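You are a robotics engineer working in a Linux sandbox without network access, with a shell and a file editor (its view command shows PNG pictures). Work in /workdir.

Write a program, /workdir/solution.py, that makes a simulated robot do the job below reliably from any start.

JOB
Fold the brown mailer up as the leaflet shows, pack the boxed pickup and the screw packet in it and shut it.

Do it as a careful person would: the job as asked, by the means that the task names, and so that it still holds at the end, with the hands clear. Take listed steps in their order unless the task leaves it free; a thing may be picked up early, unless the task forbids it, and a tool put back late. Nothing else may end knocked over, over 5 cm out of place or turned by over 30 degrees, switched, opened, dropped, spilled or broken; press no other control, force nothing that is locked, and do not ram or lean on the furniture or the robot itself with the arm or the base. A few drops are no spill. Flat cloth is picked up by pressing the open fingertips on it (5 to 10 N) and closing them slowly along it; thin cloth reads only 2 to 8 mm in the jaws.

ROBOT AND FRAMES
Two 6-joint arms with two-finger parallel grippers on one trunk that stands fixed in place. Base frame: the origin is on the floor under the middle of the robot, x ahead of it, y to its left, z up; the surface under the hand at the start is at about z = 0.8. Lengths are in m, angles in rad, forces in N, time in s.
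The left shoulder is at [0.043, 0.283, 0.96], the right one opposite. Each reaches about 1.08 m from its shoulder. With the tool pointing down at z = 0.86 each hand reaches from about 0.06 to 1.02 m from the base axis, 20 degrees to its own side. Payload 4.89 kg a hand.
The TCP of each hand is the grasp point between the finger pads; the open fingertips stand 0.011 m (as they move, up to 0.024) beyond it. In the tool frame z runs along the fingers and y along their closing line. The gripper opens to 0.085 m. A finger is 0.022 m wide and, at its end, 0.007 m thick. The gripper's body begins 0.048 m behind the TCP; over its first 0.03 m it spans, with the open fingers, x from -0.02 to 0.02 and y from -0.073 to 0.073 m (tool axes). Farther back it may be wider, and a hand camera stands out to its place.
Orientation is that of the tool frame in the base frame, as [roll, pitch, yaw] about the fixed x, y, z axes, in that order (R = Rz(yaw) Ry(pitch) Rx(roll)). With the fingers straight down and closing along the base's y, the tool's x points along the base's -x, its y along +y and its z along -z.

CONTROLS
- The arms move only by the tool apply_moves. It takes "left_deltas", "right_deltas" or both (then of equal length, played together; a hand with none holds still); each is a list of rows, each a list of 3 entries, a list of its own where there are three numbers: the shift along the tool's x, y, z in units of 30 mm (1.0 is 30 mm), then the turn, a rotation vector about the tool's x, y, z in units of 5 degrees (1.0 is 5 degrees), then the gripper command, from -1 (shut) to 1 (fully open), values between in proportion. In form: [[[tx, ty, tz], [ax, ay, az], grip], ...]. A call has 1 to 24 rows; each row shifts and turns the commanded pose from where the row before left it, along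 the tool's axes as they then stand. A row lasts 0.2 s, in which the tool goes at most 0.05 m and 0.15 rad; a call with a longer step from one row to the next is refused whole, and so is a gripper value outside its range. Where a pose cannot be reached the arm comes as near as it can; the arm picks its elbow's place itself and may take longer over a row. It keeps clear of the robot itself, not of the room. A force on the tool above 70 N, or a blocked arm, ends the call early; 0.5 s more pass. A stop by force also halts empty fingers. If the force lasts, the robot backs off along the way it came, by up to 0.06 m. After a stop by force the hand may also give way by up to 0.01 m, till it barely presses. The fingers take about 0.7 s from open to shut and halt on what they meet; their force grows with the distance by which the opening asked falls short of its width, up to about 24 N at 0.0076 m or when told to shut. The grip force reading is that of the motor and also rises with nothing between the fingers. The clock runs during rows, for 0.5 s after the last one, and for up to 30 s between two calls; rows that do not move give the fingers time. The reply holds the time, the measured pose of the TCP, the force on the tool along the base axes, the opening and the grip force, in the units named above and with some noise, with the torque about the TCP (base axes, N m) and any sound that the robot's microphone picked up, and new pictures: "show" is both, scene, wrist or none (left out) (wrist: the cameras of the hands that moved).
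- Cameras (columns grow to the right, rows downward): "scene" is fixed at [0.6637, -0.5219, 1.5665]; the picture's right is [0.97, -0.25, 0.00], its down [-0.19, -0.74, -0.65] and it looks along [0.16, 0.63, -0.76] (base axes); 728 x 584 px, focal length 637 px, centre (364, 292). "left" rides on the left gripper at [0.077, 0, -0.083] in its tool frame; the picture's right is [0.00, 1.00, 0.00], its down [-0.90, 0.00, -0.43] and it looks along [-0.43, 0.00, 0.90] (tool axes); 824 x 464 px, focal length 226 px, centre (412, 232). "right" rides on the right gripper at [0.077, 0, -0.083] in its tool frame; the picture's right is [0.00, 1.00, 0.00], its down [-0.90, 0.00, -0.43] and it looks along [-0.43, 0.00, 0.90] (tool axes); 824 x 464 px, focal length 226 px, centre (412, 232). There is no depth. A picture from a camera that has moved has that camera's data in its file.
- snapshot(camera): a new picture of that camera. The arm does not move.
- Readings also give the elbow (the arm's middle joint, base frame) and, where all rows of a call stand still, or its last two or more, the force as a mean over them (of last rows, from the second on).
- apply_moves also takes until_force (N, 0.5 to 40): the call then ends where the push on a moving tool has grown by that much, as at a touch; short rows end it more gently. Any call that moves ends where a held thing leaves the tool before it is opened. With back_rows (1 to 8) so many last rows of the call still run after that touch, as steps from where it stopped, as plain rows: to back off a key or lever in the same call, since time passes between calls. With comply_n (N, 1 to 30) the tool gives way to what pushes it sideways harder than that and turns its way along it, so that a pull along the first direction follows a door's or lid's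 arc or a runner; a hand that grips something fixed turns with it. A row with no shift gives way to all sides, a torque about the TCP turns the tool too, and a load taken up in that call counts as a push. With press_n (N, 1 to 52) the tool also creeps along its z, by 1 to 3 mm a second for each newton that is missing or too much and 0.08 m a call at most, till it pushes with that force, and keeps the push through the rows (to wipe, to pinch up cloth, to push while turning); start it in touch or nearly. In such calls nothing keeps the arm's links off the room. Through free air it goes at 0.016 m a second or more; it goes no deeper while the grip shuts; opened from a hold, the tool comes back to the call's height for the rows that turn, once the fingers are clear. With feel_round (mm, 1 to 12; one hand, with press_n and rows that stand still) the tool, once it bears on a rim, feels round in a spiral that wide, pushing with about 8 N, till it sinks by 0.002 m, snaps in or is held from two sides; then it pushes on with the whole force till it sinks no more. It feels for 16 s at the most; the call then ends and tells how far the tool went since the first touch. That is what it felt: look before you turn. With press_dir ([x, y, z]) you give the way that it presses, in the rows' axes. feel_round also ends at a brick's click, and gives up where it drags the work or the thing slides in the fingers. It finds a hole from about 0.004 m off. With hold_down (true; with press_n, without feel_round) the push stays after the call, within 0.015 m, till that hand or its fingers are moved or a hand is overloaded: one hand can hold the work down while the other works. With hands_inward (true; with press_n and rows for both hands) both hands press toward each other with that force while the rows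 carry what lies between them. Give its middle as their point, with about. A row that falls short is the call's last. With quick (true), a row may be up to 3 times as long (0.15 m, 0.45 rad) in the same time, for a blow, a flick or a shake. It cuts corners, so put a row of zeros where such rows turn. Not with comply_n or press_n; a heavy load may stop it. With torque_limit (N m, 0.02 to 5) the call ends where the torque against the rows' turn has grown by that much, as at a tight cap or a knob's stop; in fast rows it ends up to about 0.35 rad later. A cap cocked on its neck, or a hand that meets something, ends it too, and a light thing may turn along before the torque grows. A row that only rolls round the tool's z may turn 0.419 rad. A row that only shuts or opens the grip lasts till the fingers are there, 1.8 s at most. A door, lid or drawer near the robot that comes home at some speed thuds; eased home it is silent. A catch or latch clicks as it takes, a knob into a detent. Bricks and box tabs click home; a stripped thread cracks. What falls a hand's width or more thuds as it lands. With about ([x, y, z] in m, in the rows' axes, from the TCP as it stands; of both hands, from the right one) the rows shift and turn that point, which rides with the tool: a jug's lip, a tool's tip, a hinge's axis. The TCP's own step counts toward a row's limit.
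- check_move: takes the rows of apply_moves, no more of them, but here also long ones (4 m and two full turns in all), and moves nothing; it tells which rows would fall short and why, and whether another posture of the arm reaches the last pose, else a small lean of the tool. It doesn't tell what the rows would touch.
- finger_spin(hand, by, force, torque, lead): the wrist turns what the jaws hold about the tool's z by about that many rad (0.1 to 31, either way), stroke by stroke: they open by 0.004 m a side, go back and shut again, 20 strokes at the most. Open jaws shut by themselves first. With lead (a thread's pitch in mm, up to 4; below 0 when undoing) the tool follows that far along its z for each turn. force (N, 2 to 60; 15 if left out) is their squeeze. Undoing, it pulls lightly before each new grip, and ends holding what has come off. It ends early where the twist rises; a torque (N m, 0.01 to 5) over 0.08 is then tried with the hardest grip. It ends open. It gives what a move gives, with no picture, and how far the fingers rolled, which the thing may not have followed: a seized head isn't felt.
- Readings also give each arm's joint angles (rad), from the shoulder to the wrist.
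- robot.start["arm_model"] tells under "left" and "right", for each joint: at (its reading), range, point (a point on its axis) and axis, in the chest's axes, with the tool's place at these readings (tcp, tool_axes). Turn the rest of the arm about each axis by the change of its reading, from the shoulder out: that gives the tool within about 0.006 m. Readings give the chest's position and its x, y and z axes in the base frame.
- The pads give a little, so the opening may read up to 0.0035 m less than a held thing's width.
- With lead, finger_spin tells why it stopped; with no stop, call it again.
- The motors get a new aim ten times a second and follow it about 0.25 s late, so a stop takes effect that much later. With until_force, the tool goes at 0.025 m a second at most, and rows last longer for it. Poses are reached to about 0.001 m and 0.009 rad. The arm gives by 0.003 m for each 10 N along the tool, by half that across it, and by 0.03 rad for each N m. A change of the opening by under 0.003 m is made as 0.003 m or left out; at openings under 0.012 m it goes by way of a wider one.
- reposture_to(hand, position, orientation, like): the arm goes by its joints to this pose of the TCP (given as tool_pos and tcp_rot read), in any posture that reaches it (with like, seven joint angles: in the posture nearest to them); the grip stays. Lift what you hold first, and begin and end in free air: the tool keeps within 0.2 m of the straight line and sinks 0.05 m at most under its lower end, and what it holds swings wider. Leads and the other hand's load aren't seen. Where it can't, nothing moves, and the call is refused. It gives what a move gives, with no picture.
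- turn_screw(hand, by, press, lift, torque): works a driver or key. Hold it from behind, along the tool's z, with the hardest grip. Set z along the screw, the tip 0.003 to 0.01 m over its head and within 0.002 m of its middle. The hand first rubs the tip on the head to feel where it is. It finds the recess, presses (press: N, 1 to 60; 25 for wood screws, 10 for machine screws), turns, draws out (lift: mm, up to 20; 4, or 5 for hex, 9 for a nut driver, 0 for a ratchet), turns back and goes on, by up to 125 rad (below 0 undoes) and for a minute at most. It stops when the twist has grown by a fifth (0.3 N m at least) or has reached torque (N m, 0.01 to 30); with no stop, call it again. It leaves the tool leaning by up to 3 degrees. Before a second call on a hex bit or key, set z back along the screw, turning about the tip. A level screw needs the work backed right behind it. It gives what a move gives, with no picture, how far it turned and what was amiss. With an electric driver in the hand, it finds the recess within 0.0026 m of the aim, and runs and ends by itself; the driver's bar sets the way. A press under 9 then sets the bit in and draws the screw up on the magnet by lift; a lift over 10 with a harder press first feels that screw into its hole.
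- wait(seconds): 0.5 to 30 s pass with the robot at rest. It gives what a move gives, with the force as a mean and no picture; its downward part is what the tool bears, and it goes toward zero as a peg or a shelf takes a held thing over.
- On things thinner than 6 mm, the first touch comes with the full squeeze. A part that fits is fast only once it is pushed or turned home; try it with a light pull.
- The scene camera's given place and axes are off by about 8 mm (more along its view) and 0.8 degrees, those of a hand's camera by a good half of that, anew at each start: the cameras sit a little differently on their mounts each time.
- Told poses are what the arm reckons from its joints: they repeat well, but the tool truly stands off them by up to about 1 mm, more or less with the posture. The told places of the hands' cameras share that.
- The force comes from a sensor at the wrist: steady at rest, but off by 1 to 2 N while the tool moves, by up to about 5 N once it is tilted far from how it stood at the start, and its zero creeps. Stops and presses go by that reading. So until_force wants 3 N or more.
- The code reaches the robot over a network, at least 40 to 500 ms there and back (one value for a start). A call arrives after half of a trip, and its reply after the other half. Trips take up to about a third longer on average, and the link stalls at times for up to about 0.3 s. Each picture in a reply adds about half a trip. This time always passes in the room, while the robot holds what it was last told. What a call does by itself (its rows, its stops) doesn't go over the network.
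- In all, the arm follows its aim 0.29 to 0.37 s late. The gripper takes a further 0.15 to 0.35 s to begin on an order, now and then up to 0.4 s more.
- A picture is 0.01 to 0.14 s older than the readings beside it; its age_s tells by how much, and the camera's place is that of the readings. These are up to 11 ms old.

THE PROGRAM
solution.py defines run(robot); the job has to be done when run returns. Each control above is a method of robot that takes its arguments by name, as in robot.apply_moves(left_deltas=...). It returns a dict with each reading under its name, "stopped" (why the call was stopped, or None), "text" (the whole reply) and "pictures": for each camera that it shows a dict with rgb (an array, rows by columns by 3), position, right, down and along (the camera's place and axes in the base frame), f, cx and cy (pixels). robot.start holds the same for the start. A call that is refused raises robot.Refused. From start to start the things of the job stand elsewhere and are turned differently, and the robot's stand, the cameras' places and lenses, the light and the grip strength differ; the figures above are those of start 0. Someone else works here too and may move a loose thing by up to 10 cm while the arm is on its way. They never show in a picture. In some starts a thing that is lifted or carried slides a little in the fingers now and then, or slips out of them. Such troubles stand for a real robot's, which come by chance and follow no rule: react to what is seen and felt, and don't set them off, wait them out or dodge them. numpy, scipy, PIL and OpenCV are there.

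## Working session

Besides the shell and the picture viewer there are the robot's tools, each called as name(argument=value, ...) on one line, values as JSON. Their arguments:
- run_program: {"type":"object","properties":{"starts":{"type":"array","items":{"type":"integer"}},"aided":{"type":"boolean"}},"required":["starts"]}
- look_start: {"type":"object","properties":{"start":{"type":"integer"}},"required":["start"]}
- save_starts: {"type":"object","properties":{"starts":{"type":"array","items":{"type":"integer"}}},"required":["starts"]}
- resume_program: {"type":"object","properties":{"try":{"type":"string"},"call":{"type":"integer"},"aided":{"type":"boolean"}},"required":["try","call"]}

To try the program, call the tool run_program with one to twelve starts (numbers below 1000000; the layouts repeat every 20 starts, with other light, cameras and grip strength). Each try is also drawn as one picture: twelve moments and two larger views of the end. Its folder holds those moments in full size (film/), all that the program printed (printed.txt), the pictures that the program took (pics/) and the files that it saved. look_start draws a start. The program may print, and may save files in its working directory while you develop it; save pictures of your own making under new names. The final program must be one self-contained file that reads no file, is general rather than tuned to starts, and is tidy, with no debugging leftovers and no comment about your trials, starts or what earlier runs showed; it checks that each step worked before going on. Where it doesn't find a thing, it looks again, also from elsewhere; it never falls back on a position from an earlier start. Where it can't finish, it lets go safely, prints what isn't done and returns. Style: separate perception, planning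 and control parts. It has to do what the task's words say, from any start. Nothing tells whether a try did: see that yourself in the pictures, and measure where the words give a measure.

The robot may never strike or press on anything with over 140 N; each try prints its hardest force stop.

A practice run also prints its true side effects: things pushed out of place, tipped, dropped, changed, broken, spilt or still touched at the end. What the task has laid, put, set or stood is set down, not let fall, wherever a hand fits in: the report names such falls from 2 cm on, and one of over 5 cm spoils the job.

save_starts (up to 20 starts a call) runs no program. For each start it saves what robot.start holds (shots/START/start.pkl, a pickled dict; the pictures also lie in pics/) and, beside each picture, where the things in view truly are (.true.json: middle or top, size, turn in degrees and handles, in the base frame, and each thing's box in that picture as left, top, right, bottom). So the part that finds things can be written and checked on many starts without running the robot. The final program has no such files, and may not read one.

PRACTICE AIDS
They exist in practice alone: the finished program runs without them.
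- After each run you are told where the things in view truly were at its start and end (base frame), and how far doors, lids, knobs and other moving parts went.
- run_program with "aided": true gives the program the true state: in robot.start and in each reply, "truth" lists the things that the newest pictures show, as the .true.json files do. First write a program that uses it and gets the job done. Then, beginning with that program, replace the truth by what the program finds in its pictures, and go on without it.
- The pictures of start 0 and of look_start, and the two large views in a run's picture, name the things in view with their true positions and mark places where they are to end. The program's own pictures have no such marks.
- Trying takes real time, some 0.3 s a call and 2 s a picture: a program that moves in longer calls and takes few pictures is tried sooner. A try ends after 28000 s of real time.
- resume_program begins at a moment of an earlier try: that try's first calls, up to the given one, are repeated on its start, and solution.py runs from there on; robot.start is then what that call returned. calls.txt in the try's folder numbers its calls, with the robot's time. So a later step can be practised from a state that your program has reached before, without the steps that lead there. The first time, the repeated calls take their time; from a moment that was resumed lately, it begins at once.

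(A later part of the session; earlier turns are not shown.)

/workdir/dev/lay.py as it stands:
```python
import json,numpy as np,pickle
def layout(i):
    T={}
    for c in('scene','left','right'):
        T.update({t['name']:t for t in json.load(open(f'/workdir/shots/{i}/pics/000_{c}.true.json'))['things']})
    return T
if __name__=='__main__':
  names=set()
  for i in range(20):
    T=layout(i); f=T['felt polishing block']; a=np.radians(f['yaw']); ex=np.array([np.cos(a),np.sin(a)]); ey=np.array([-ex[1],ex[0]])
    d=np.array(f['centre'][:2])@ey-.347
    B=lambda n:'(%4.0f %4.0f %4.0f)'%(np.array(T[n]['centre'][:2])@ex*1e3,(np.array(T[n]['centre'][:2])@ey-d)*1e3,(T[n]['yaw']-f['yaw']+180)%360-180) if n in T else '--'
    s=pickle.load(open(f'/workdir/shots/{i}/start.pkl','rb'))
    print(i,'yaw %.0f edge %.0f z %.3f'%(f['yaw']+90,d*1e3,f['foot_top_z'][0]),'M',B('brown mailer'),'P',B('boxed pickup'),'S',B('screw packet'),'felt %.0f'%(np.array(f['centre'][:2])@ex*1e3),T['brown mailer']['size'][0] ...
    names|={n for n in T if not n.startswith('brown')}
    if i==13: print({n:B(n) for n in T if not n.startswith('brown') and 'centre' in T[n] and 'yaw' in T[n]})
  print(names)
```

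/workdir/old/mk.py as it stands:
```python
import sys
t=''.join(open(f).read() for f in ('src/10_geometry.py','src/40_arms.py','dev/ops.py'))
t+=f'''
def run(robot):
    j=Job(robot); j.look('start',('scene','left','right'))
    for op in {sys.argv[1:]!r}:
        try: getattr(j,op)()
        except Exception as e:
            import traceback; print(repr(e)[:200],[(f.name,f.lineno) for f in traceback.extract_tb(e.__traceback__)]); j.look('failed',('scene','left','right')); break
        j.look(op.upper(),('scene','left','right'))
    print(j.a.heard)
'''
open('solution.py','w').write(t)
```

```bash
cd /workdir && cat src/35_planning.py
```

```text
# ---------------------------------------------------------------------------
# Planning. Paths are laid out for the right hand; a frame seen from the left
# side mirrors them. Card springs back about halfway, so folds go far past square.
# ---------------------------------------------------------------------------

HUB = (0.0, 30.0)
OVERHANG_PLACE, TURNING_PLACE = 68.0, 188.0
GRASP_HEIGHT = 6.0

# Stations of the hands for pictures: fingertips, attitude and opening.
SURVEY_STATIONS = (((190, 430, 290), (10, 10), 85), ((190, 560, 290), (10, 25), 85), ((190, 640, 280), (10, -20), 85))
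CALIBRATION_STATIONS = (((195, 50, 195), (28, -5, -90), 0), ((90, 0, 130), (25, 0, 0), 0),
                        ((190, 0, 110), (25, 0, -170), 0), ((130, 40, 170), (15, 0, -90), 0))
ITEM_STATIONS = (((190, 700, 250), (0, -25), 85), ((330, 680, 250), (5, -20), 85), ((70, 720, 250), (10, -25), 85),
                 ((260, 560, 250), (10, -5), 85), ((130, 760, 250), (15, 0), 85))

Grasp = namedtuple("Grasp", "hover pose width laid")


class Crease:
    """A hinge line: a point on it, the way its panel lies when flat and the way it folds."""

    def __init__(self, point, flat, folded):
        self.point, self.flat, self.folded = (np.array(v, float) for v in (point, flat, folded))

    def direction(self, angle):
        return self.flat * np.cos(np.radians(angle)) + self.folded * np.sin(np.radians(angle))

    def swing(self, angle):
        return turn(np.cross(self.flat, self.folded), angle)

    def at(self, angle, radius):
        return self.point + radius * self.direction(angle)

    def outside(self, angle, radius, gap=0.0):
        return self.at(angle, radius) - self.direction(angle + 90) * (CARD / 2 + gap)

    def behind(self, angle, radius, axes):
        """Where shut fingertips stand when they touch the panel's outer face."""
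        across = np.abs(self.direction(angle + 90) @ axes)
        return self.outside(angle, radius, PAD_HALF_WIDTH * across[0] + PAD_THICKNESS * across[1])


SIDE_CREASE = Crease((HALF_LENGTH, 0, CARD / 2), X, Z)
LID_CREASE = Crease((0, HALF_WIDTH, WALL + CARD / 2), Z, -Y)


def wall_crease(end, x):
    return Crease((x, end * HALF_WIDTH, CARD / 2), end * Y, Z)


def wing_crease(lid):
    return Crease(LID_CREASE.at(lid, 46) + 77 * X, X, LID_CREASE.direction(lid + 90))


def tuck_crease(lid):
    return Crease(LID_CREASE.at(lid, 89.5), LID_CREASE.direction(lid), LID_CREASE.direction(lid + 90))


def between(keys, step=6.0):
    """Rows of numbers from key to key, with the first number changing by `step` at most."""
    keys = np.array(keys, float)
    rows = [keys[0]]
    for a, b in zip(keys, keys[1:]):
        rows += list(np.linspace(a, b, 1 + max(1, int(np.ceil(abs(b[0] - a[0]) / step))))[1:])
    return rows


def sweep(frame, crease, keys):
    """Shut fingertips push a panel round. Keys: fold angle, radius and the hand's attitude."""
    return [frame.pose(crease.behind(angle, radius, attitude(*lean)), attitude(*lean))
            for angle, radius, *lean in between(keys)]


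def raised(pose, by):
    return pose._replace(position=pose.position + Z * by)


def drawn_back(pose, by):
    return pose._replace(position=pose.position - pose.axes[:, 2] * by)


def lookout(frame):
    return frame.pose((195, 50, 195), attitude(28, -5, -90))


def look_stations(stand):
    """From before the mailer, or behind it where the robot is in the way; then from beside it."""
    first = ((195, -60, 195), (28, -21), 0) if stand.origin[0] > 460 else ((195, 100, 195), (28, 11), 0)
    return first, ((195, 20, 195), (28, -5), 0)


def place_ahead(bench, inside):
    """The place straight before the robot that lies so far inside the bench's edge."""
    inward = bench.axes[:, 1]
    return Frame([(bench.origin @ inward + inside) / inward[0], 0, bench.origin[2]], bench.yaw)


def work_place(bench, distance, deepest):
    wanted = bench.from_base([distance, 0, bench.origin[2]])[1]
    return Frame(place_ahead(bench, np.clip(wanted, OVERHANG_PLACE + 12, deepest)).origin, -90)


def next_slide(blank, bench):
    """Where the hands take the blank next: clear of the other things, round, then to the edge."""
    hub, goal = blank.moved(*HUB), place_ahead(bench, OVERHANG_PLACE).moved(*HUB)
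    twist = wrapped(goal.yaw - blank.yaw)
    off = goal.from_base(hub.origin)
    if abs(twist) < 3.5 and abs(off[0]) < 30 and abs(off[1]) < 5:
        return None
    if abs(twist) > 20:
        goal = place_ahead(bench, TURNING_PLACE)
        twist = np.clip(twist, -70, 70) if goal.from_base(hub.origin)[1] < 45 else 0.0
    return Frame(hub.origin, -90 - twist / 2), Frame(goal.origin, -90 + twist / 2)


def slide_path(start, end, side):
    """The blank lags a little behind the fingertips that drag it, so they go farther."""
    frames = [Frame(start.origin + (end.origin - start.origin) * share,
                    start.yaw + (end.yaw - start.yaw) * share, side) for share in np.linspace(0, 1.09, 13)]
    return [frame.pose((88, 0, CARD), attitude()) for frame in frames]


def holding_pose(frame, x, y, lean):
    return frame.pose((x, y, CARD), attitude(*lean), at=(PAD_HALF_WIDTH, 0, 0))


def front_pinch(frame, angle, opening=0.0, lift=0.0, roll=0.0):
    tilt = turn(Y, roll)
    point = tilt @ wall_crease(FRONT, 35).at(angle, 30) + Z * lift
    return frame.pose(point, tilt @ attitude(22, angle - 90, 0), opening)


def hook_front_path(frame):
    """A finger's side takes the front wall by the edge that overhangs the bench."""
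    crease, lean = wall_crease(FRONT, 40), (10, -25, -90)
    hook = [frame.pose(crease.at(angle, radius), attitude(*lean), at=(-PAD_HALF_WIDTH, 0, -16))
            for angle, radius in between([(0, 68), (1, 59), (50, 58)])]
    return hook + sweep(frame, crease, [(60, 45, *lean), (100, 48, *lean), (80, 48, *lean), (30, 54, *lean), (18, 72, *lean)])


def crease_front_path(frame):
    return sweep(frame, wall_crease(FRONT, 40),
                 [(18, 72, 10, -25, -90), (30, 54, 10, -25, -90), (60, 48, 10, -25, -90), (110, 46, 15, -20, -90),
                  (140, 41, 15, -10, -90), (155, 41, 15, -10, -90)])


def lift_back_paths(frame):
    """The way in under the lid of the tilted blank, and from there up."""
    crease, axes = wall_crease(BACK, 52), turn(Z, 28) @ attitude(56, 0, -180)
    under = [frame.pose((105, 245, 24), axes), frame.pose((52, 212, 22), axes)]
    return under, [frame.pose(crease.behind(angle, 170, axes), axes) for angle, in between([(12,), (97,)])]


def stand_back_path(frame, x, back, goal):
    """A finger's side pushes the back wall up by the far edge of the tuck flap."""
    return [frame.pose(wall_crease(BACK, x).at(angle, radius), attitude(12, 0, -90), at=(12, 0, -20))
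            for angle, radius in between([(back - 5, 212), (back - 2, 200), (goal, 200)])]


def crease_back_path(frame, back):
    return stand_back_path(frame, -40, back, 88) + sweep(
        frame, wall_crease(BACK, -40), [(100, 182, 12, 0, -90), (128, 182, 12, 15, -90), (131, 120, 12, 15, -90),
                                        (134, 46, 12, 15, -90), (152, 43, 12, 15, -90)])


def ear_path(frame, end, wall):
    crease = Crease(wall_crease(end, 85).at(wall, 17), X, -end * Y)
    away = end == BACK
    start = frame.pose(crease.point + (22, end * 48, 0), attitude(48, 0, -90))
    return [start] + sweep(frame, crease,
                           [(-20, 31, 48, 0, -90), (30, 31, 48, -8 * away, -90), (60, 29, 42, -20 * away, -90),
                            (90, 27, 30, -24 * away, -90), (130, 29, 18, -20 * away, -90),
                            (166 + 4 * away, 31, 15, -4 - 12 * away, -90)])


def lift_side_paths(frame):
    """The way in under the side flap of the tilted mailer, and from there up."""
    under = [frame.pose((x, 0, z), attitude(58, 0, -180))
             for x, z in ((260, 130), (250, 40), (235, 26), (200, 26))]
    up = [frame.pose(SIDE_CREASE.at(angle, 125), attitude(lean, 0, -180), at=(12, 0, -22))
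          for angle, lean in between([(22, 58), (40, 58), (55, 40)])]
    return under, up + sweep(frame, SIDE_CREASE, [(62, 105, 38, 0, -180), (96, 105, 38, 0, -180)])


def astride(frame, inner, height, opening):
    """Jaws over the side wall, with the inner finger's face at x = `inner`."""
    return frame.pose((inner + opening / 2, -4, CARD + height), attitude(0, -18, -90), opening)


def roll_paths(frame):
    """One finger stands the side flap up and lays its end level; then both roll that down."""
    up = [frame.pose(SIDE_CREASE.at(angle, radius) - 9 * Y, attitude(lean, -18, -90), 70, at=(0, 50, -17))
          for angle, radius, lean in between([(28, 148, 25), (40, 126, 25), (85, 125, 0)])]
    top = Crease((85, 0, 61), Z, -X)
    over = [astride(frame, x + PAD_THICKNESS, z, 70)
            for x, _, z in (top.outside(angle, 50) for angle, in between([(10,), (88,)], 10))]
    return up + over, [astride(frame, *key) for key in ((42, 48, 80), (45, 32, 74), (53, 17, 57), (59, 11, 44))]


def roll_again_paths(frame):
    """The same for a flap that has sprung out curled; here the outer finger has to keep it up."""
    up = [frame.pose(SIDE_CREASE.outside(angle, radius) - 4 * Y, attitude(lean, -18, -90), gap, at=(0, -gap / 2, 0))
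          for angle, radius, gap, lean in between([(30, 47, 85, 42), (60, 42, 80, 35), (88, 38, 62, 28)])]
    return up, [astride(frame, *key) for key in ((42, 33, 54), (47, 24, 52), (53, 17, 50), (59, 11, 44))]


def bend_lid_path(frame):
    crease = Crease(LID_CREASE.point + 40 * X, Z, Y)
    return sweep(frame, crease, [(-14, 125, 12, -25, -90), (30, 125, 12, -10, -90), (68, 122, 12, 0, -90)])


def toward(place, shoulder):
    """A frame at the place, with y pointing away from the shoulder."""
    away = place.origin - shoulder
    return Frame(place.origin, np.degrees(np.arctan2(away[1], away[0])) - 90)


def plan_grasp(item, place, shoulder):
    """The camera stays on the robot's side of the hand, which leans back to reach far."""
    radial = toward(place, shoulder)
    quarter = min((k for k in range(4) if item.size[1 - k % 2] < 65),
                  key=lambda k: place.moved(yaw=90 * k).axes[:, 0] @ radial.axes[:, 1])
    width, frame = item.size[1 - quarter % 2], place.moved(yaw=90 * quarter)
    lean = np.interp(-radial.from_base(shoulder)[1], (740, 870), (-5, 15))
    axes = attitude(-lean * frame.axes[:, 0] @ radial.axes[:, 1], 0, 0)
    pose = frame.pose((0, 0, GRASP_HEIGHT), axes, width)._replace(opening=min(FULLY_OPEN, width + 26))
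    return Grasp(pose._replace(position=pose.position + radial.axes @ (0, -40, 130)), pose, width,
                 turn(Z, -90 * (quarter % 2)) @ axes)


def draw_nearer_path(item, place, shoulder):
    radial = toward(place, shoulder)
    axes = attitude(0, -np.interp(-radial.from_base(shoulder)[1], (890, 1020), (15, 45)))
    return [radial.pose((0, y, item.size[2]), axes, at=(PAD_HALF_WIDTH, 0, 0)) for y in (0, -60)]


def way_into_box(frame, grasp):
    """Round the lid and over the side wall, low, so that nothing can fall far."""
    return [frame.pose((x, y, z + GRASP_HEIGHT), grasp.laid, grasp.width)._replace(opening=grasp.width - 9)
            for x, y, z in ((240, 200, 42), (220, 0, 42), (160, 0, 76), (0, 0, 76), (0, 0, 0))]


def lid_pinch(frame, lid):
    return frame.pose(LID_CREASE.at(lid, 44) + 60 * X, attitude(68, -lid, -180), 60)


def wing_path(frame, lid):
    crease, axes = wing_crease(lid), attitude(68, -lid, -180)
    return [frame.pose(crease.behind(angle, radius, crease.swing(follow) @ axes), crease.swing(follow) @ axes)
            for angle, radius, follow in between([(-30, 42, 0), (64, 41, 0), (120, 39, 5), (167, 38, 24)], 8)]


def over_lid(backward):
    return attitude(20, backward, -180)


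def tuck_path(frame, lid):
    crease = tuck_crease(lid)
    begin = [frame.pose(crease.at(angle, 52) + (-15, 12, -14), over_lid(5))
             for angle, in between([(-22,), (28,)], 8)]
    return begin + [frame.pose(crease.behind(angle, radius, over_lid(lean)) - 15 * X, over_lid(lean))
                    for angle, radius, lean in between([(38, 42, 5), (80, 41, 20), (134, 40, 10)])]


def tuck_pinch(frame, lid, tuck):
    return frame.pose(tuck_crease(lid).at(tuck, 14) - 15 * X, over_lid(-lid - tuck), 50)


def shut_paths(frame, lid):
    """The open jaws cradle lid and tuck, swing them over the rim, and press the lid down."""
    def cradle(angle, tuck, rear, front):
        a, b = LID_CREASE.outside(angle, 89.5 - rear), tuck_crease(angle).outside(tuck, front)
        lean = -np.degrees(np.arctan2(a[2] - b[2], a[1] - b[1]))
        return frame.pose((a + b) / 2, over_lid(lean), np.linalg.norm(a - b), at=(0, 0, 4))

    catch = [frame.pose(tuck_crease(lid).outside(tuck, radius), over_lid(lean - lid), gap, at=(0, -gap / 2 - 1, 4))
             for tuck, radius, gap, lean in between([(62, 47, 62, 20), (90, 42, 58, 20), (120, 42, 46, 10)])]
    swing = [cradle(*key) for key in between([(lid, 126, 27, 43), (max(lid, 25), 126, 27, 43), (50, 124, 29, 36),
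                                              (60, 121, 31, 31), (68, 108, 34, 22)], 3)]
    press = [frame.pose(LID_CREASE.outside(angle, 56), over_lid(lean), gap, at=(0, gap / 2, 4))
             for angle, gap, lean in between([(68, 38, -16), (72, 50, -20), (93, 60, -32)], 1.5)]
    return catch, swing, press


def press_home_path(frame, lid):
    return sweep(frame, LID_CREASE, [(lid - 10, 66, 0, -8, -90), (92, 66, 0, -8, -90)])
```

```bash
cd /workdir && cat src/10_geometry.py src/20_mailer.py src/40_arms.py
```

```text
"""Fold the brown mailer, pack the boxed pickup and the screw packet in it, and shut it.

Lengths are in mm and angles in degrees throughout.
"""
import re
from collections import namedtuple
from contextlib import suppress
from functools import cached_property, lru_cache, partial
from itertools import compress

import cv2
import numpy as np
from scipy.ndimage import gaussian_filter1d, maximum_filter
from scipy.optimize import least_squares, minimize
from scipy.spatial import ConvexHull
from scipy.spatial.transform import Rotation

# ---------------------------------------------------------------------------
# Geometry
# ---------------------------------------------------------------------------

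RIGHT, LEFT = 1, -1
HAND = {RIGHT: "right", LEFT: "left"}
X, Y, Z = np.eye(3)

BENCH_HEIGHT = 800.0
CARD = 3.0
PAD_HALF_WIDTH = 11.0
PAD_THICKNESS = 7.5
FULLY_OPEN = 85.0

Pose = namedtuple("Pose", "position axes opening")


def turn(axis, degrees):
    return Rotation.from_rotvec(np.asarray(axis, float) * np.radians(degrees)).as_matrix()


def wrapped(degrees):
    return (degrees + 180) % 360 - 180


def tip_reach(opening):
    """How far the fingertips stand beyond the TCP; they swing on a link as they close."""
    return np.sqrt(57.5 ** 2 - (opening / 2 - 5.7) ** 2) - 33.0


def attitude(outward=0.0, backward=0.0, camera=-90.0):
    """Tool axes: fingers down, camera toward a heading, then leant to +x and to +y."""
    upright = turn(Z, camera) @ np.diag([1.0, -1.0, -1.0])
    return turn(X, -backward) @ turn(Y, outward) @ upright


class Frame:
    """A level frame on the bench. Seen from the left side, its x is mirrored."""

    def __init__(self, origin, yaw, side=RIGHT):
        self.origin, self.yaw, self.side = np.array(origin, float), float(yaw), side
        self.axes = turn(Z, yaw) @ np.diag([side, 1.0, 1.0])

    def seen_from(self, side):
        return Frame(self.origin, self.yaw, side)

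    def moved(self, x=0.0, y=0.0, yaw=0.0):
        return Frame(self.to_base((x, y, 0)), self.yaw + yaw, self.side)

    def near(self, other, mm, degrees):
        return np.linalg.norm(self.origin - other.origin) < mm and abs(wrapped(self.yaw - other.yaw)) < degrees

    def alike(self, other, mm, degrees):
        """Near, for a thing that looks the same after half a turn."""
        return self.near(other, mm, degrees) or self.near(other.moved(yaw=180), mm, degrees)

    def to_base(self, points):
        return self.origin + np.asarray(points, float) @ self.axes.T

    def from_base(self, points):
        return (np.asarray(points, float) - self.origin) @ self.axes

    def pose(self, point, axes, opening=0.0, at=(0, 0, 0)):
        """The pose that brings `at` (tool axes, from between the fingertips) to the point."""
        tcp = np.asarray(point, float) - axes @ (np.asarray(at, float) + Z * tip_reach(opening))
        return Pose(self.to_base(tcp), self.axes @ axes @ np.diag([1.0, self.side, 1.0]), opening)

# ---------------------------------------------------------------------------
# The things of the job, in mm. The mailer's frame lies under the middle of its
# floor, with x along its length and y toward the lid.
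# ---------------------------------------------------------------------------

FRONT, BACK = -1, 1
END = {FRONT: "front", BACK: "back"}
HALF_LENGTH, HALF_WIDTH, WALL = 88.0, 46.5, 59.0

Panel = namedtuple("Panel", "parent hinge flat outline")
Mailer = namedtuple("Mailer", "frame folds")
Item = namedtuple("Item", "name size redness blueness hand")

PICKUP = Item("boxed pickup", (92.0, 36.0, 18.0), (-4.0, -0.5), (-0.1, 0.45), LEFT)
SCREWS = Item("screw packet", (60.0, 40.0, 16.0), (-0.25, 0.35), (-4.0, -0.48), RIGHT)


def rectangle(x0, x1, y0, y1):
    return [(x0, y0), (x1, y0), (x1, y1), (x0, y1)]


def cut_blank():
    """The panels of the flat blank; each follows the one that it is hinged to."""
    rim, nose = HALF_WIDTH + WALL, 195.0
    tuck = [(72.5, nose), (72, 228), (67, 241), (55, 247)]
    ear = np.array([(85, 49.5), (123, 49.5), (127, 54), (127, 87), (103, 102), (85, 103.5)])
    wing = [(77, 107.5), (89, 110), (102, 118), (115, 130), (127, 146), (127, 171), (77, 189.5)]
    panels = {
        "floor": Panel(None, 0.0, Y, rectangle(-HALF_LENGTH, HALF_LENGTH, -HALF_WIDTH, HALF_WIDTH)),
        "front wall": Panel("floor", HALF_WIDTH, -Y, rectangle(-85, 85, -rim, -HALF_WIDTH)),
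        "back wall": Panel("floor", HALF_WIDTH, Y, rectangle(-85, 85, HALF_WIDTH, rim)),
        "lid": Panel("back wall", rim, Y, rectangle(-77, 77, rim, nose)),
        "tuck flap": Panel("lid", nose, Y, tuck + [(-x, y) for x, y in tuck[::-1]])}
    for side, hand in HAND.items():
        for name, parent, hinge, outline in (
                ("front ear", "front wall", 85.0, ear * (1, -1)),
                ("back ear", "back wall", 85.0, ear),
                ("outer wall", "floor", HALF_LENGTH, rectangle(HALF_LENGTH, 147.2, -47.5, 47.5)),
                ("wall top", hand + " outer wall", 147.2, rectangle(147.2, 154, -44, 44)),
                ("inner wall", hand + " wall top", 154.0, [(154, -44), (211.5, -41), (211.5, 41), (154, 44)]),
                ("lid wing", "lid", 77.0, wing)):
            panels[f"{hand} {name}"] = Panel(parent, hinge, side * X, np.multiply(outline, (side, 1)))
    return panels


PANELS = cut_blank()
FLAT = {name: 0.0 for name, panel in PANELS.items() if panel.parent}
LOCKED, SPRUNG = (89.5, 82.0, 97.5), (51.0, 42.0, 66.0)


def refolded(mailer, folds):
    return mailer._replace(folds={**mailer.folds, **folds})


def side_folds(side, angles):
    return {f"{HAND[side]} {name}": angle for name, angle in zip(("outer wall", "wall top", "inner wall"), angles)}


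# ---------------------------------------------------------------------------
# Control
# ---------------------------------------------------------------------------

Pace = namedtuple("Pace", "mm degrees")
FAST, CARRYING, STEADY = Pace(36, 8), Pace(20, 6), Pace(14, 5)
BRISK, SLOW, CREEP = Pace(10, 5), Pace(6, 4), Pace(2.5, 2)
ROWS_PER_CALL = 24
TOUCH, LOST = "as much as was asked", "left the tool"


class Trouble(Exception):
    """A step did not go as planned."""


class Leg:
    """The straight way between two poses. On a half turn the camera passes on the robot's side."""

    def __init__(self, a, b):
        before, after = (np.degrees(np.arctan2(-pose.axes[1, 0], -pose.axes[0, 0])) for pose in (a, b))
        self.a, self.b, self.swing = a, b, after - before if abs(after - before) > 160 else 0.0
        self.spin = Rotation.from_matrix((turn(Z, self.swing) @ a.axes).T @ b.axes).as_rotvec(degrees=True)

    def rows(self, pace):
        return int(np.ceil(max(np.linalg.norm(self.b.position - self.a.position) / pace.mm,
                               (abs(self.swing) + np.linalg.norm(self.spin)) / pace.degrees, 1)))

    def at(self, share):
        a, b = self.a, self.b
        return Pose(a.position + (b.position - a.position) * share,
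                    turn(Z, self.swing * share) @ a.axes @ turn(self.spin, share),
                    a.opening + (b.opening - a.opening) * share)


class Arms:
    """Turns lists of poses into rows and keeps track of what each hand was last told."""

    def __init__(self, robot):
        self.robot = robot
        self.reading = robot.start
        self.told = {side: self.measured(side) for side in HAND}
        self.clicked = False
        self.holding = {}

    def measured(self, side):
        name = HAND[side]
        return Pose(1000 * np.array(self.reading[name + "_tool_pos"], float),
                    Rotation.from_euler("xyz", self.reading[name + "_tcp_rot"]).as_matrix(),
                    float(np.clip(1000 * self.reading[name + "_width"], 0, FULLY_OPEN)))

    def force(self, side):
        return np.array(self.reading[HAND[side] + "_force"], float)

    def reaches(self, side, pose):
        rows = {HAND[side] + "_deltas": [self._row(self.told[side], pose)]}
        return "short" not in self.robot.check_move(**rows)["text"]

    def move(self, side, path, pace=FAST, feel=None):
        return self.move_both({side: path}, pace, feel)

    def move_both(self, paths, pace=FAST, feel=None):
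        """Follow the paths. With `feel` (N), stop at such a touch and return True."""
        steps = self._subdivide({s: p if isinstance(p, list) else [p] for s, p in paths.items()}, pace)
        count = len(next(iter(steps.values()))) - 1
        options = {"until_force": feel} if feel else {}
        for first in range(0, count, ROWS_PER_CALL):
            part = {side: poses[first:first + ROWS_PER_CALL + 1] for side, poses in steps.items()}
            rows = {HAND[side] + "_deltas": [self._row(a, b) for a, b in zip(poses, poses[1:])]
                    for side, poses in part.items()}
            self.reading = self.robot.apply_moves(**rows, **options)
            self.clicked |= "click" in self.reading["text"]
            short = re.search(".*out of reach.*", self.reading["text"])
            stop = self.reading["stopped"] or (short and short.group())
            if not stop:
                self.told.update({side: poses[-1] for side, poses in part.items()})
                continue
            idle = {side: [self.told[side]] for side in HAND if side not in steps}
            done = first + self._note_stop(part, stop)
            if feel and TOUCH in stop:
                return True
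            if LOST not in stop or any(f"{HAND[side]} hand" in stop for side in self.holding):
                raise Trouble(stop)
            # Card that slides out from between the fingers is no reason to halt a fold.
            rest = {side: poses[min(done + 1, count):] for side, poses in steps.items()}
            return self.move_both({**idle, **rest}, pace, feel)
        return False

    def rest(self, seconds):
        self.reading = self.robot.wait(seconds=float(seconds))

    def grip(self, side, opening):
        self.move(side, [self.told[side]._replace(opening=opening)] * 3)

    def shift(self, side, by, pace=FAST, feel=None):
        pose = self.told[side]
        return self.move(side, pose._replace(position=pose.position + by), pace, feel)

    def back_out(self, side, distance, pace=STEADY):
        self.shift(side, -distance * self.told[side].axes[:, 2], pace)

    def _subdivide(self, paths, pace):
        steps = {side: [self.told[side]] for side in paths}
        for index in range(max(map(len, paths.values()))):
            legs = {side: Leg(steps[side][-1], path[min(index, len(path) - 1)]) for side, path in paths.items()}
            count = max(leg.rows(pace) for leg in legs.values())
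            for side, leg in legs.items():
                steps[side] += [leg.at(row / count) for row in range(1, count + 1)]
        return steps

    @staticmethod
    def _row(a, b):
        shift = a.axes.T @ (b.position - a.position) / 30
        spin = Rotation.from_matrix(a.axes.T @ b.axes).as_rotvec(degrees=True) / 5
        return [shift.tolist(), spin.tolist(), float(np.clip(2 * b.opening / FULLY_OPEN - 1, -1, 1))]

    def _note_stop(self, part, stop):
        """Take up the pose from which the next call will start; return the row that stopped."""
        row = re.search(r"row (\d+)", stop)
        if self.reading["stopped"] and TOUCH not in stop:
            self.told = {side: self.measured(side)._replace(opening=self.told[side].opening) for side in HAND}
        for side, poses in part.items():
            index = min(int(row.group(1)), len(poses) - 1) if row else len(poses) - 1
            a, b, now = poses[index - 1], poses[index], self.measured(side)
            line = b.position - a.position
            if TOUCH in stop and line @ line > 1e-6 and np.allclose(a.axes, b.axes):
                along = (now.position - a.position) @ line / (line @ line)
                self.told[side] = b._replace(position=a.position + line * along)
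            else:
                self.told[side] = now._replace(opening=b.opening)
        return index
```

```bash
cd /workdir && cat dev/mk.py dev/aid.py dev/lg.py dev/cmp.py; ls dev runs | head -120
```

```text
"""mk.py first last [try] [+extra.py]  |  mk.py final"""
import sys,glob,pickle
a=sys.argv[1:]; t=''.join(open(f).read() for f in sorted(glob.glob('src/[1-5]*.py'))); S=None
if a!=['final']:
    t+=''.join(open(f).read() for f in ['dev/aid.py']+[x[1:] for x in a if x[0]=='+']); a=[x for x in a if x[0]!='+']
    if len(a)>2:
        g={}; exec(t,g); names=g['NAMES']; S=pickle.load(open(f'runs/{a[2]}/states.pkl','rb'))[names[names.index(a[0])-1]]; print('resume call',S['n'])
    t+=f'\ndef run(robot):\n    dev_run(robot,{a[0]!r},{a[1]!r},{S!r})\n'
open('solution.py','w').write(t)


import pickle,time
class Spy:
    def __init__(s,r): s.r=r; s.start=r.start; s.Refused=r.Refused; s.n=0; s.shots=[]; s.tag=''; s.T={t['name']:t for t in r.start.get('truth',[])}; s.new={}; s.real='chest position' in r.start; s.fmax=0; s.log=[]
    def __getattr__(s,k):
        f=getattr(s.r,k)
        def g(**kw):
            o=f(**kw); s.n+=1
            if k=='apply_moves':
                s.fmax=max(s.fmax,*[np.linalg.norm(o[h+'_force']) for h in HAND.values()])
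                s.log.append((s.n,s.tag,{a:b for a,b in o.items() if a not in('pictures','truth','text')}))
                for l in o['text'].splitlines():
                    if not re.match(r'(left|right)(_| joints)|time_s|chest|truth',l) and l.strip() and 'as much as was asked' not in l: s.said.append('#%d %s'%(s.n,'click' if 'click' in l else 'lost' if LOST in l else l[:100]))
            if k=='snapshot':
                new={t['name']:t for t in o.get('truth',[])}; s.T.update(new); s.new.update(new)
                if s.real:
                    p=dict(o['pictures'][kw['camera']]); p['rgb']=cv2.imencode('.png',p['rgb'][:,:,::-1],[16,1])[1]; j=s.job
                    s.shots.append(dict(n=s.n,tag=s.tag,camera=kw['camera'],picture=p,truth=new,mounts=j.eyes.mounts,guess=plain(j.mailer),before=plain(j.last_seen)))
            return o
        return g
def plain(m): return m and (m.frame.origin.tolist(),m.frame.yaw,{k:float(v) for k,v in m.folds.items()})
def short(n): return ''.join(w[0] for w in n.split())
def true_mailer(T,guess):
    m=T.get('brown mailer'); f=Frame([m['centre'][0]*1000,m['centre'][1]*1000,800],m['yaw']) if m else guess.frame
    return Mailer(f,{n:T.get('brown mailer '+n,{'now':guess.folds[n] if guess else 0})['now'] for n in FLAT})
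NAMES='survey hook front carry1 back1 back2 carry2 earsR earsL liftR sideR liftL sideL carry3 bend pack1 pack2 wingR tuck wingL shut'.split()
class DevJob(Job):
    def perceive(s): Job.look(s)
    def look(s):
        r=s.arms.robot; tag=r.tag; r.tag='after '+tag; r.new={}; old,hope=s.last_seen,s.mailer
        try: s.perceive()
        finally: r.tag=tag
        m=s.mailer; t=true_mailer(r.new,m)
        def off(l,a,b,lim): d=[*b.from_base(a.origin)[:2],wrapped(a.yaw-b.yaw)]; return [l+'(%.0f %.0f %.0f)'%tuple(d)] if np.abs(d).max()>lim else []
        print(tag,'#%d'%r.n,*off('d',m.frame,hope.frame,3),*off('ERR',m.frame,t.frame,2),*[f'{short(n)}={a:.0f}'+(f'/{t.folds[n]:.0f}' if abs(a-t.folds[n])>4 else '') for n,a in m.folds.items() if abs(a-old.folds[n])>3 or abs(a-t.folds[n])>16],*(['F%.0f'%r.fmax] if r.fmax>30 else []),*r.said,end='; '); r.said=[]; r.fmax=0
    def state(s): return dict(bench=(s.bench.origin.tolist(),s.bench.yaw),mailer=plain(s.mailer),told={h:(p.position.tolist(),p.axes.tolist(),float(p.opening)) for h,p in s.arms.told.items()},n=s.arms.robot.n,mounts={h:v.tolist() for h,v in s.eyes.mounts.items()},shoulders={h:v.tolist() for h,v in s.shoulders.items()})
    def restore(s,S):
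        s.bench=Frame(*S['bench']); s.level=s.bench.origin[2]; s.mailer=s.last_seen=Mailer(Frame(*S['mailer'][:2]),S['mailer'][2]); s.arms.robot.n=S['n']
        s.arms.told={h:Pose(np.array(p[0]),np.array(p[1]),p[2]) for h,p in S['told'].items()}; s.eyes.mounts={h:np.array(v) for h,v in S['mounts'].items()}; s.shoulders={h:np.array(v) for h,v in S['shoulders'].items()}
def dev_run(robot,first,last,state=None,kind=None,after=None):
    r=Spy(robot); r.said=[]; j=r.job=(kind or DevJob)(r); states={}
    if state: j.restore(state)
    for k in range(NAMES.index(first),NAMES.index(last)+1):
        n=r.tag=NAMES[k]
        try:
            if k: j.carry_out(list(j.steps())[k-1])
            else: j.survey(); print('edge %.0f yaw %.1f z %.1f'%(j.bench.origin@j.bench.axes[:,1],j.bench.yaw+90,j.level),'#%d'%r.n,end='; ')
            states[n]=j.state()
            if after: after(n,j)
        except Exception as e:
            import traceback; print('FAILED',n,repr(e)[:200],[(f.name,f.lineno) for f in traceback.extract_tb(e.__traceback__)][1:],r.said); break
    if r.real: pickle.dump(r.shots,open('shots.pkl','wb')); pickle.dump(states,open('states.pkl','wb')); pickle.dump(r.log,open('log.pkl','wb'))
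"""lg.py run tag [from] : tips in mailer frame, forces"""
exec(open('dev/pt.py').read())
run,tag=sys.argv[1:3]; St=pickle.load(open(f'runs/{run}/states.pkl','rb')); L=[l for l in pickle.load(open(f'runs/{run}/log.pkl','rb')) if l[1]==tag]
f=Frame(*[s for s in shots(run) if s['tag']==tag][0]['before'][:2])
for n,t,o in L:
    out=[]
    for h in sys.argv[3:] or('left','right'):
        R=Rotation.from_euler('xyz',o[h+'_tcp_rot']).as_matrix(); w=o[h+'_width']*1e3
        out+=[h[0],f.from_base(np.array(o[h+'_tool_pos'])*1e3+R[:,2]*tip_reach(max(w,0))).round().astype(int),'w%.1f'%w,'F',(f.axes.T@o[h+'_force']).round().astype(int)]
    print(n,*out,(o['stopped'] or '')[:22])
"""cmp.py runs tags hinges : perceived/true"""
exec(open('dev/pt.py').read())
for run in sorted(glob.glob('runs/'+sys.argv[1]+'*')):
    run=run[5:]; S=shots(run); St=pickle.load(open(f'runs/{run}/states.pkl','rb')); o=[]
    for tag in sys.argv[2].split(','):
        T=truth([s for s in S if s['tag']=='after '+tag][-4:]); m=St.get(tag,{}).get('mailer')
        o+=['|',tag]+['%s %s/%s'%(short(n),'%.0f'%m[2][n] if m else '?','%.1f'%T['brown mailer '+n]['now'] if 'brown mailer '+n in T else '?') for n in FLAT if short(n) in sys.argv[3].split(',')]
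        if m and 'brown mailer' in T: o.append(err(Frame(*m[:2]),fine_frame(T)))
    print(run[9:],*o)
dev:
aid.py
cmp.py
kin.py
lay.py
lg.py
mk.py
mkx.py
pt.py
reach.py
replica.py
sim.py
t_item.py
t_stage.py
vis.py
x_lock.py

runs:
002_start4
003_start13
004_start13
005_start13
006_start13
007_start13
008_start13
009_start13
010_start13
011_start13
012_start13
013_start13
014_start13
015_start13
016_start13
017_start13
018_start13
019_start13
020_start13
021_start13
022_start13
023_start13
024_start13
025_start13
026_start13
027_start13
028_start13
029_start13
030_start13
031_start13
032_start13
033_start13
034_start13
035_start13
036_start13
037_start13
038_start1
039_start1
040_start1
040_start14
040_start3
041_start1
042_start1
043_start1
044_start1
045_start1
046_start15
046_start17
046_start7
046_start9
047_start12
047_start15
047_start5
047_start8
```

```bash
cd /workdir && cat dev/pt.py; python3 dev/lg.py 047_start5 shut right; echo; python3 dev/lg.py 047_start12 shut right; echo;  python3 dev/lg.py 047_start8 shut; python3 dev/cmp.py 04[67] wingL,shut l,tf,rlw,llw,fw,bw
```

```text
"""helpers for offline perception tests: exec(open('dev/pt.py').read())"""
import sys,glob,pickle,time,os,json; sys.path.insert(0,'/workdir/dev')
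for f in sorted(glob.glob('/workdir/src/[1-3]*.py')): exec(compile(open(f).read(),f,'exec'))
from lay import layout
np.set_printoptions(precision=1,suppress=True,linewidth=200); cv2.setNumThreads(1)
SIDE={'left':LEFT,'right':RIGHT}; ZERO={h:np.zeros(6) for h in HAND}
def shots(run): return pickle.load(open(f'/workdir/runs/{run}/shots.pkl','rb'))
def view(s,mounts=ZERO):
    p=dict(s['picture']); p['rgb']=cv2.imdecode(p['rgb'],1)[:,:,::-1].copy(); h=SIDE[s['camera']]; return View(h,p,mounts[h])
def start_views(i):
    s=pickle.load(open(f'/workdir/shots/{i}/start.pkl','rb')); return [View(h,s['pictures'][n],np.zeros(6)) for h,n in HAND.items()]
def tframe(t): return Frame([t['centre'][0]*1e3,t['centre'][1]*1e3,800],t['yaw'])
def truth(ss):
    T={}
    for s in ss: T.update(s['truth'])
    return T
def fine_frame(T):
    """mailer frame refined by the pivots of floor-hinged panels"""
    f=tframe(T['brown mailer']); A=[(0,0)]; B=[T['brown mailer']['centre'][:2]]
    for n,p in PANELS.items():
        t=T.get('brown mailer '+n)
        if t and p.parent=='floor': A.append(p.flat[:2]*p.hinge); B.append(t['pivot'][:2])
    A=np.c_[A,np.zeros(len(A))]; B=np.array(B)*1e3
    return f.moved(*least_squares(lambda q:np.r_[(f.moved(*q).to_base(A)[:,:2]-B).ravel(),q[2]],np.zeros(3)).x)
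def guess(s): g=s['guess']; return Mailer(Frame(g[0],g[1]),{k:g[2][k] for k in FLAT})
def err(f,t): return np.r_[t.from_base(f.origin)[:2],wrapped(f.yaw-t.yaw)]
def short(n): return ''.join(w[0] for w in n.split())
def draw(m,v,k=3,pad=25):
    F=WIREFRAME.folded(m); P,T=WIREFRAME.edges(F,v.position); w=WIREFRAME.showing(F,v.position,P); uv=v.project(P)
    im=cv2.resize((255*(v.rgb[:,:,::-1]/255)**.8).astype('u1'),None,fx=k,fy=k,interpolation=cv2.INTER_CUBIC)
    for p in uv[w>.2]: cv2.circle(im,tuple(np.rint(((p+.5)*k-.5)*16).astype(int)),16,(0,255,0),-1,cv2.LINE_AA,4)
    a=np.maximum(uv.min(0)-pad,0).astype(int)*k; b=(uv.max(0)+pad).astype(int)*k; return im[a[1]:b[1],a[0]:b[0]]
def tile(ims,out='/workdir/view/p.jpg',cols=2):
    H=max(i.shape[0] for i in ims); W=max(i.shape[1] for i in ims); S=np.zeros((-(-len(ims)//cols)*H,cols*W,3),'u1')
    for k,i in enumerate(ims): S[k//cols*H:k//cols*H+i.shape[0],k%cols*W:k%cols*W+i.shape[1]]=i if i.ndim==3 else i[...,None]
    cv2.imwrite(out,S,[1,90])
def calib(S,show=True):
    E=[s for s in S if s['tag']=='edge'][2:10]; V=[view(s) for s in E]; T=fine_frame(truth(E)); m=find_blank(V[:2])
    M,c=calibrate(m,V)
    if show: print('before',err(m.frame,T),'after',err(c.frame,T),'z %.1f'%c.frame.origin[2],M[LEFT],M[RIGHT],np.array([100*support(c,[v])[1] for v in V]).round())
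    return M,c.frame.origin[2]
497 r [  1  95 192] w62.3 F [ 0  0 -1] 
499 r [  2  51 128] w37.6 F [-1  1  2] 
500 r [  2 -17  94] w35.7 F [-1 -2  5] 
501 r [  2 -21  87] w40.3 F [-1  3 17] 
502 r [  1 -32  67] w68.8 F [-2 12 45] 
503 r [  1 -38  84] w60.4 F [-1  0  1] 
516 r [  1 -28 191] w62.3 F [-1  0  0] 
518 r [  0 -29 105] w36.1 F [-1  0  2] 
519 r [  0 -46  79] w36.9 F [-1  0  3] 
520 r [ -1 -60  48] w61.2 F [-1 -1 10] 
521 r [ -1 -60  83] w60.0 F [-1  0  0] 
534 r [  0 -47 163] w62.3 F [-1  0  1] 
536 r [  0 -26  91] w34.6 F [-1  0  1] 
537 r [ -1 -32  79] w37.6 F [-1  0  2] 
538 r [ -1 -46  48] w61.9 F [-1  0 11] 
539 r [ -1 -46  83] w60.4 F [-1  0  0] 

418 r [  3  91 195] w62.5 F [0 1 2] 
420 r [  4  48 130] w37.2 F [0 1 2] 
421 r [  4 -19  93] w34.5 F [ 0 -1  5] 
422 r [  4 -25  81] w37.2 F [0 0 4] 
423 r [  5 -39  46] w60.0 F [0 0 4] 
424 r [  4 -39  86] w59.5 F [1 0 1] 
431 r [  4 -23 116] w0.0 F [-1  1  0] 
433 r [  4 -23  77] w0.0 F [-1  1  0] 
434 r [  4 -25  61] w0.0 F [-1  0  2] 
435 r [  4 -25 160] w0.0 F [0 1 0] 

468 l [-197   54  194] w0.0 F [-4  2  2] r [  0  92 193] w62.8 F [ 2 -1  2] 
470 l [-197   54  194] w0.0 F [-3  2  2] r [  1  49 129] w38.0 F [1 0 4] 
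471 l [-197   53  194] w0.0 F [-3  2  2] r [  1 -18  92] w36.0 F [-1 -2  6] 
472 l [-197   54  194] w0.0 F [-3  2  2] r [  1 -24  80] w38.9 F [1 0 4] 
473 l [-197   54  194] w0.0 F [-4  2  2] r [  1 -38  46] w61.2 F [0 0 5] 
474 l [-197   54  194] w0.0 F [-4  2  2] r [  1 -38  84] w60.8 F [ 0 -1  1] 
481 l [-197   52  194] w0.0 F [-3  3  2] r [  0 -27 114] w0.0 F [1 0 1] 
483 l [-197   52  195] w0.0 F [-3  3  2] r [  0 -26  75] w0.0 F [ 0 -1  1] 
484 l [-197   52  195] w0.0 F [-3  3  2] r [  0 -28  59] w0.0 F [1 0 3] 
485 l [-197   52  195] w0.0 F [-3  3  2] r [  0 -28 159] w0.0 F [0 0 1] 
15 | wingL fw ?/? bw ?/? l ?/? tf ?/? rlw ?/? llw ?/? | shut fw ?/? bw ?/? l ?/? tf ?/? rlw ?/? llw ?/?
17 | wingL fw 92/? bw 91/? l -30/-28.5 tf 75/73.2 rlw 87/87.1 llw 82/81.7 [ 0.9 -0.2 -0.3] | shut fw 91/? bw 92/? l 89/87.8 tf 87/? rlw 89/88.9 llw 90/88.9 [ 0.7 -0.6  0. ]
7 | wingL fw 91/? bw 91/? l -30/? tf 74/71.5 rlw 85/85.7 llw 82/82.5 [ 0.1 -0.7 -0. ] | shut fw 90/? bw 92/? l 87/? tf 87/? rlw 89/88.8 llw 89/88.8 [ 0.1 -0.9  0.5]
9 | wingL fw 91/? bw 90/? l -30/? tf 73/70.6 rlw 85/85.6 llw 83/83.5 [ 0.2 -0.5 -0.1] | shut fw ?/? bw ?/? l ?/72.9 tf ?/? rlw ?/88.6 llw ?/88.6
12 | wingL fw 92/? bw 91/? l -31/? tf 75/74.0 rlw 91/90.8 llw 93/93.4 [ 0.1  0.1 -0.3] | shut fw 90/? bw 93/? l 90/? tf 86/? rlw 91/90.8 llw 93/93.3 [-0.   0.8 -0.1]
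15 | wingL fw 90/? bw 91/? l -32/? tf 73/71.6 rlw 89/89.5 llw 92/92.6 [-0.1  0.1  0.2] | shut fw 90/? bw 93/? l 89/89.0 tf 84/? rlw 89/89.5 llw 92/92.6 [-0.3  0.2  0.6]
5 | wingL fw 90/? bw 91/? l -33/? tf 76/72.2 rlw 91/91.2 llw 94/94.1 [-0.1 -1.1 -0.3] | shut fw ?/? bw ?/? l ?/? tf ?/58.3 rlw ?/91.1 llw ?/94.0
8 | wingL fw 90/? bw 90/? l -31/? tf 75/73.2 rlw 90/90.4 llw 92/91.6 [ 0.2 -0.8  0.1] | shut fw 90/? bw 92/? l 90/? tf 82/? rlw 90/90.4 llw 92/91.5 [-0.  -0.9  0.7]
```

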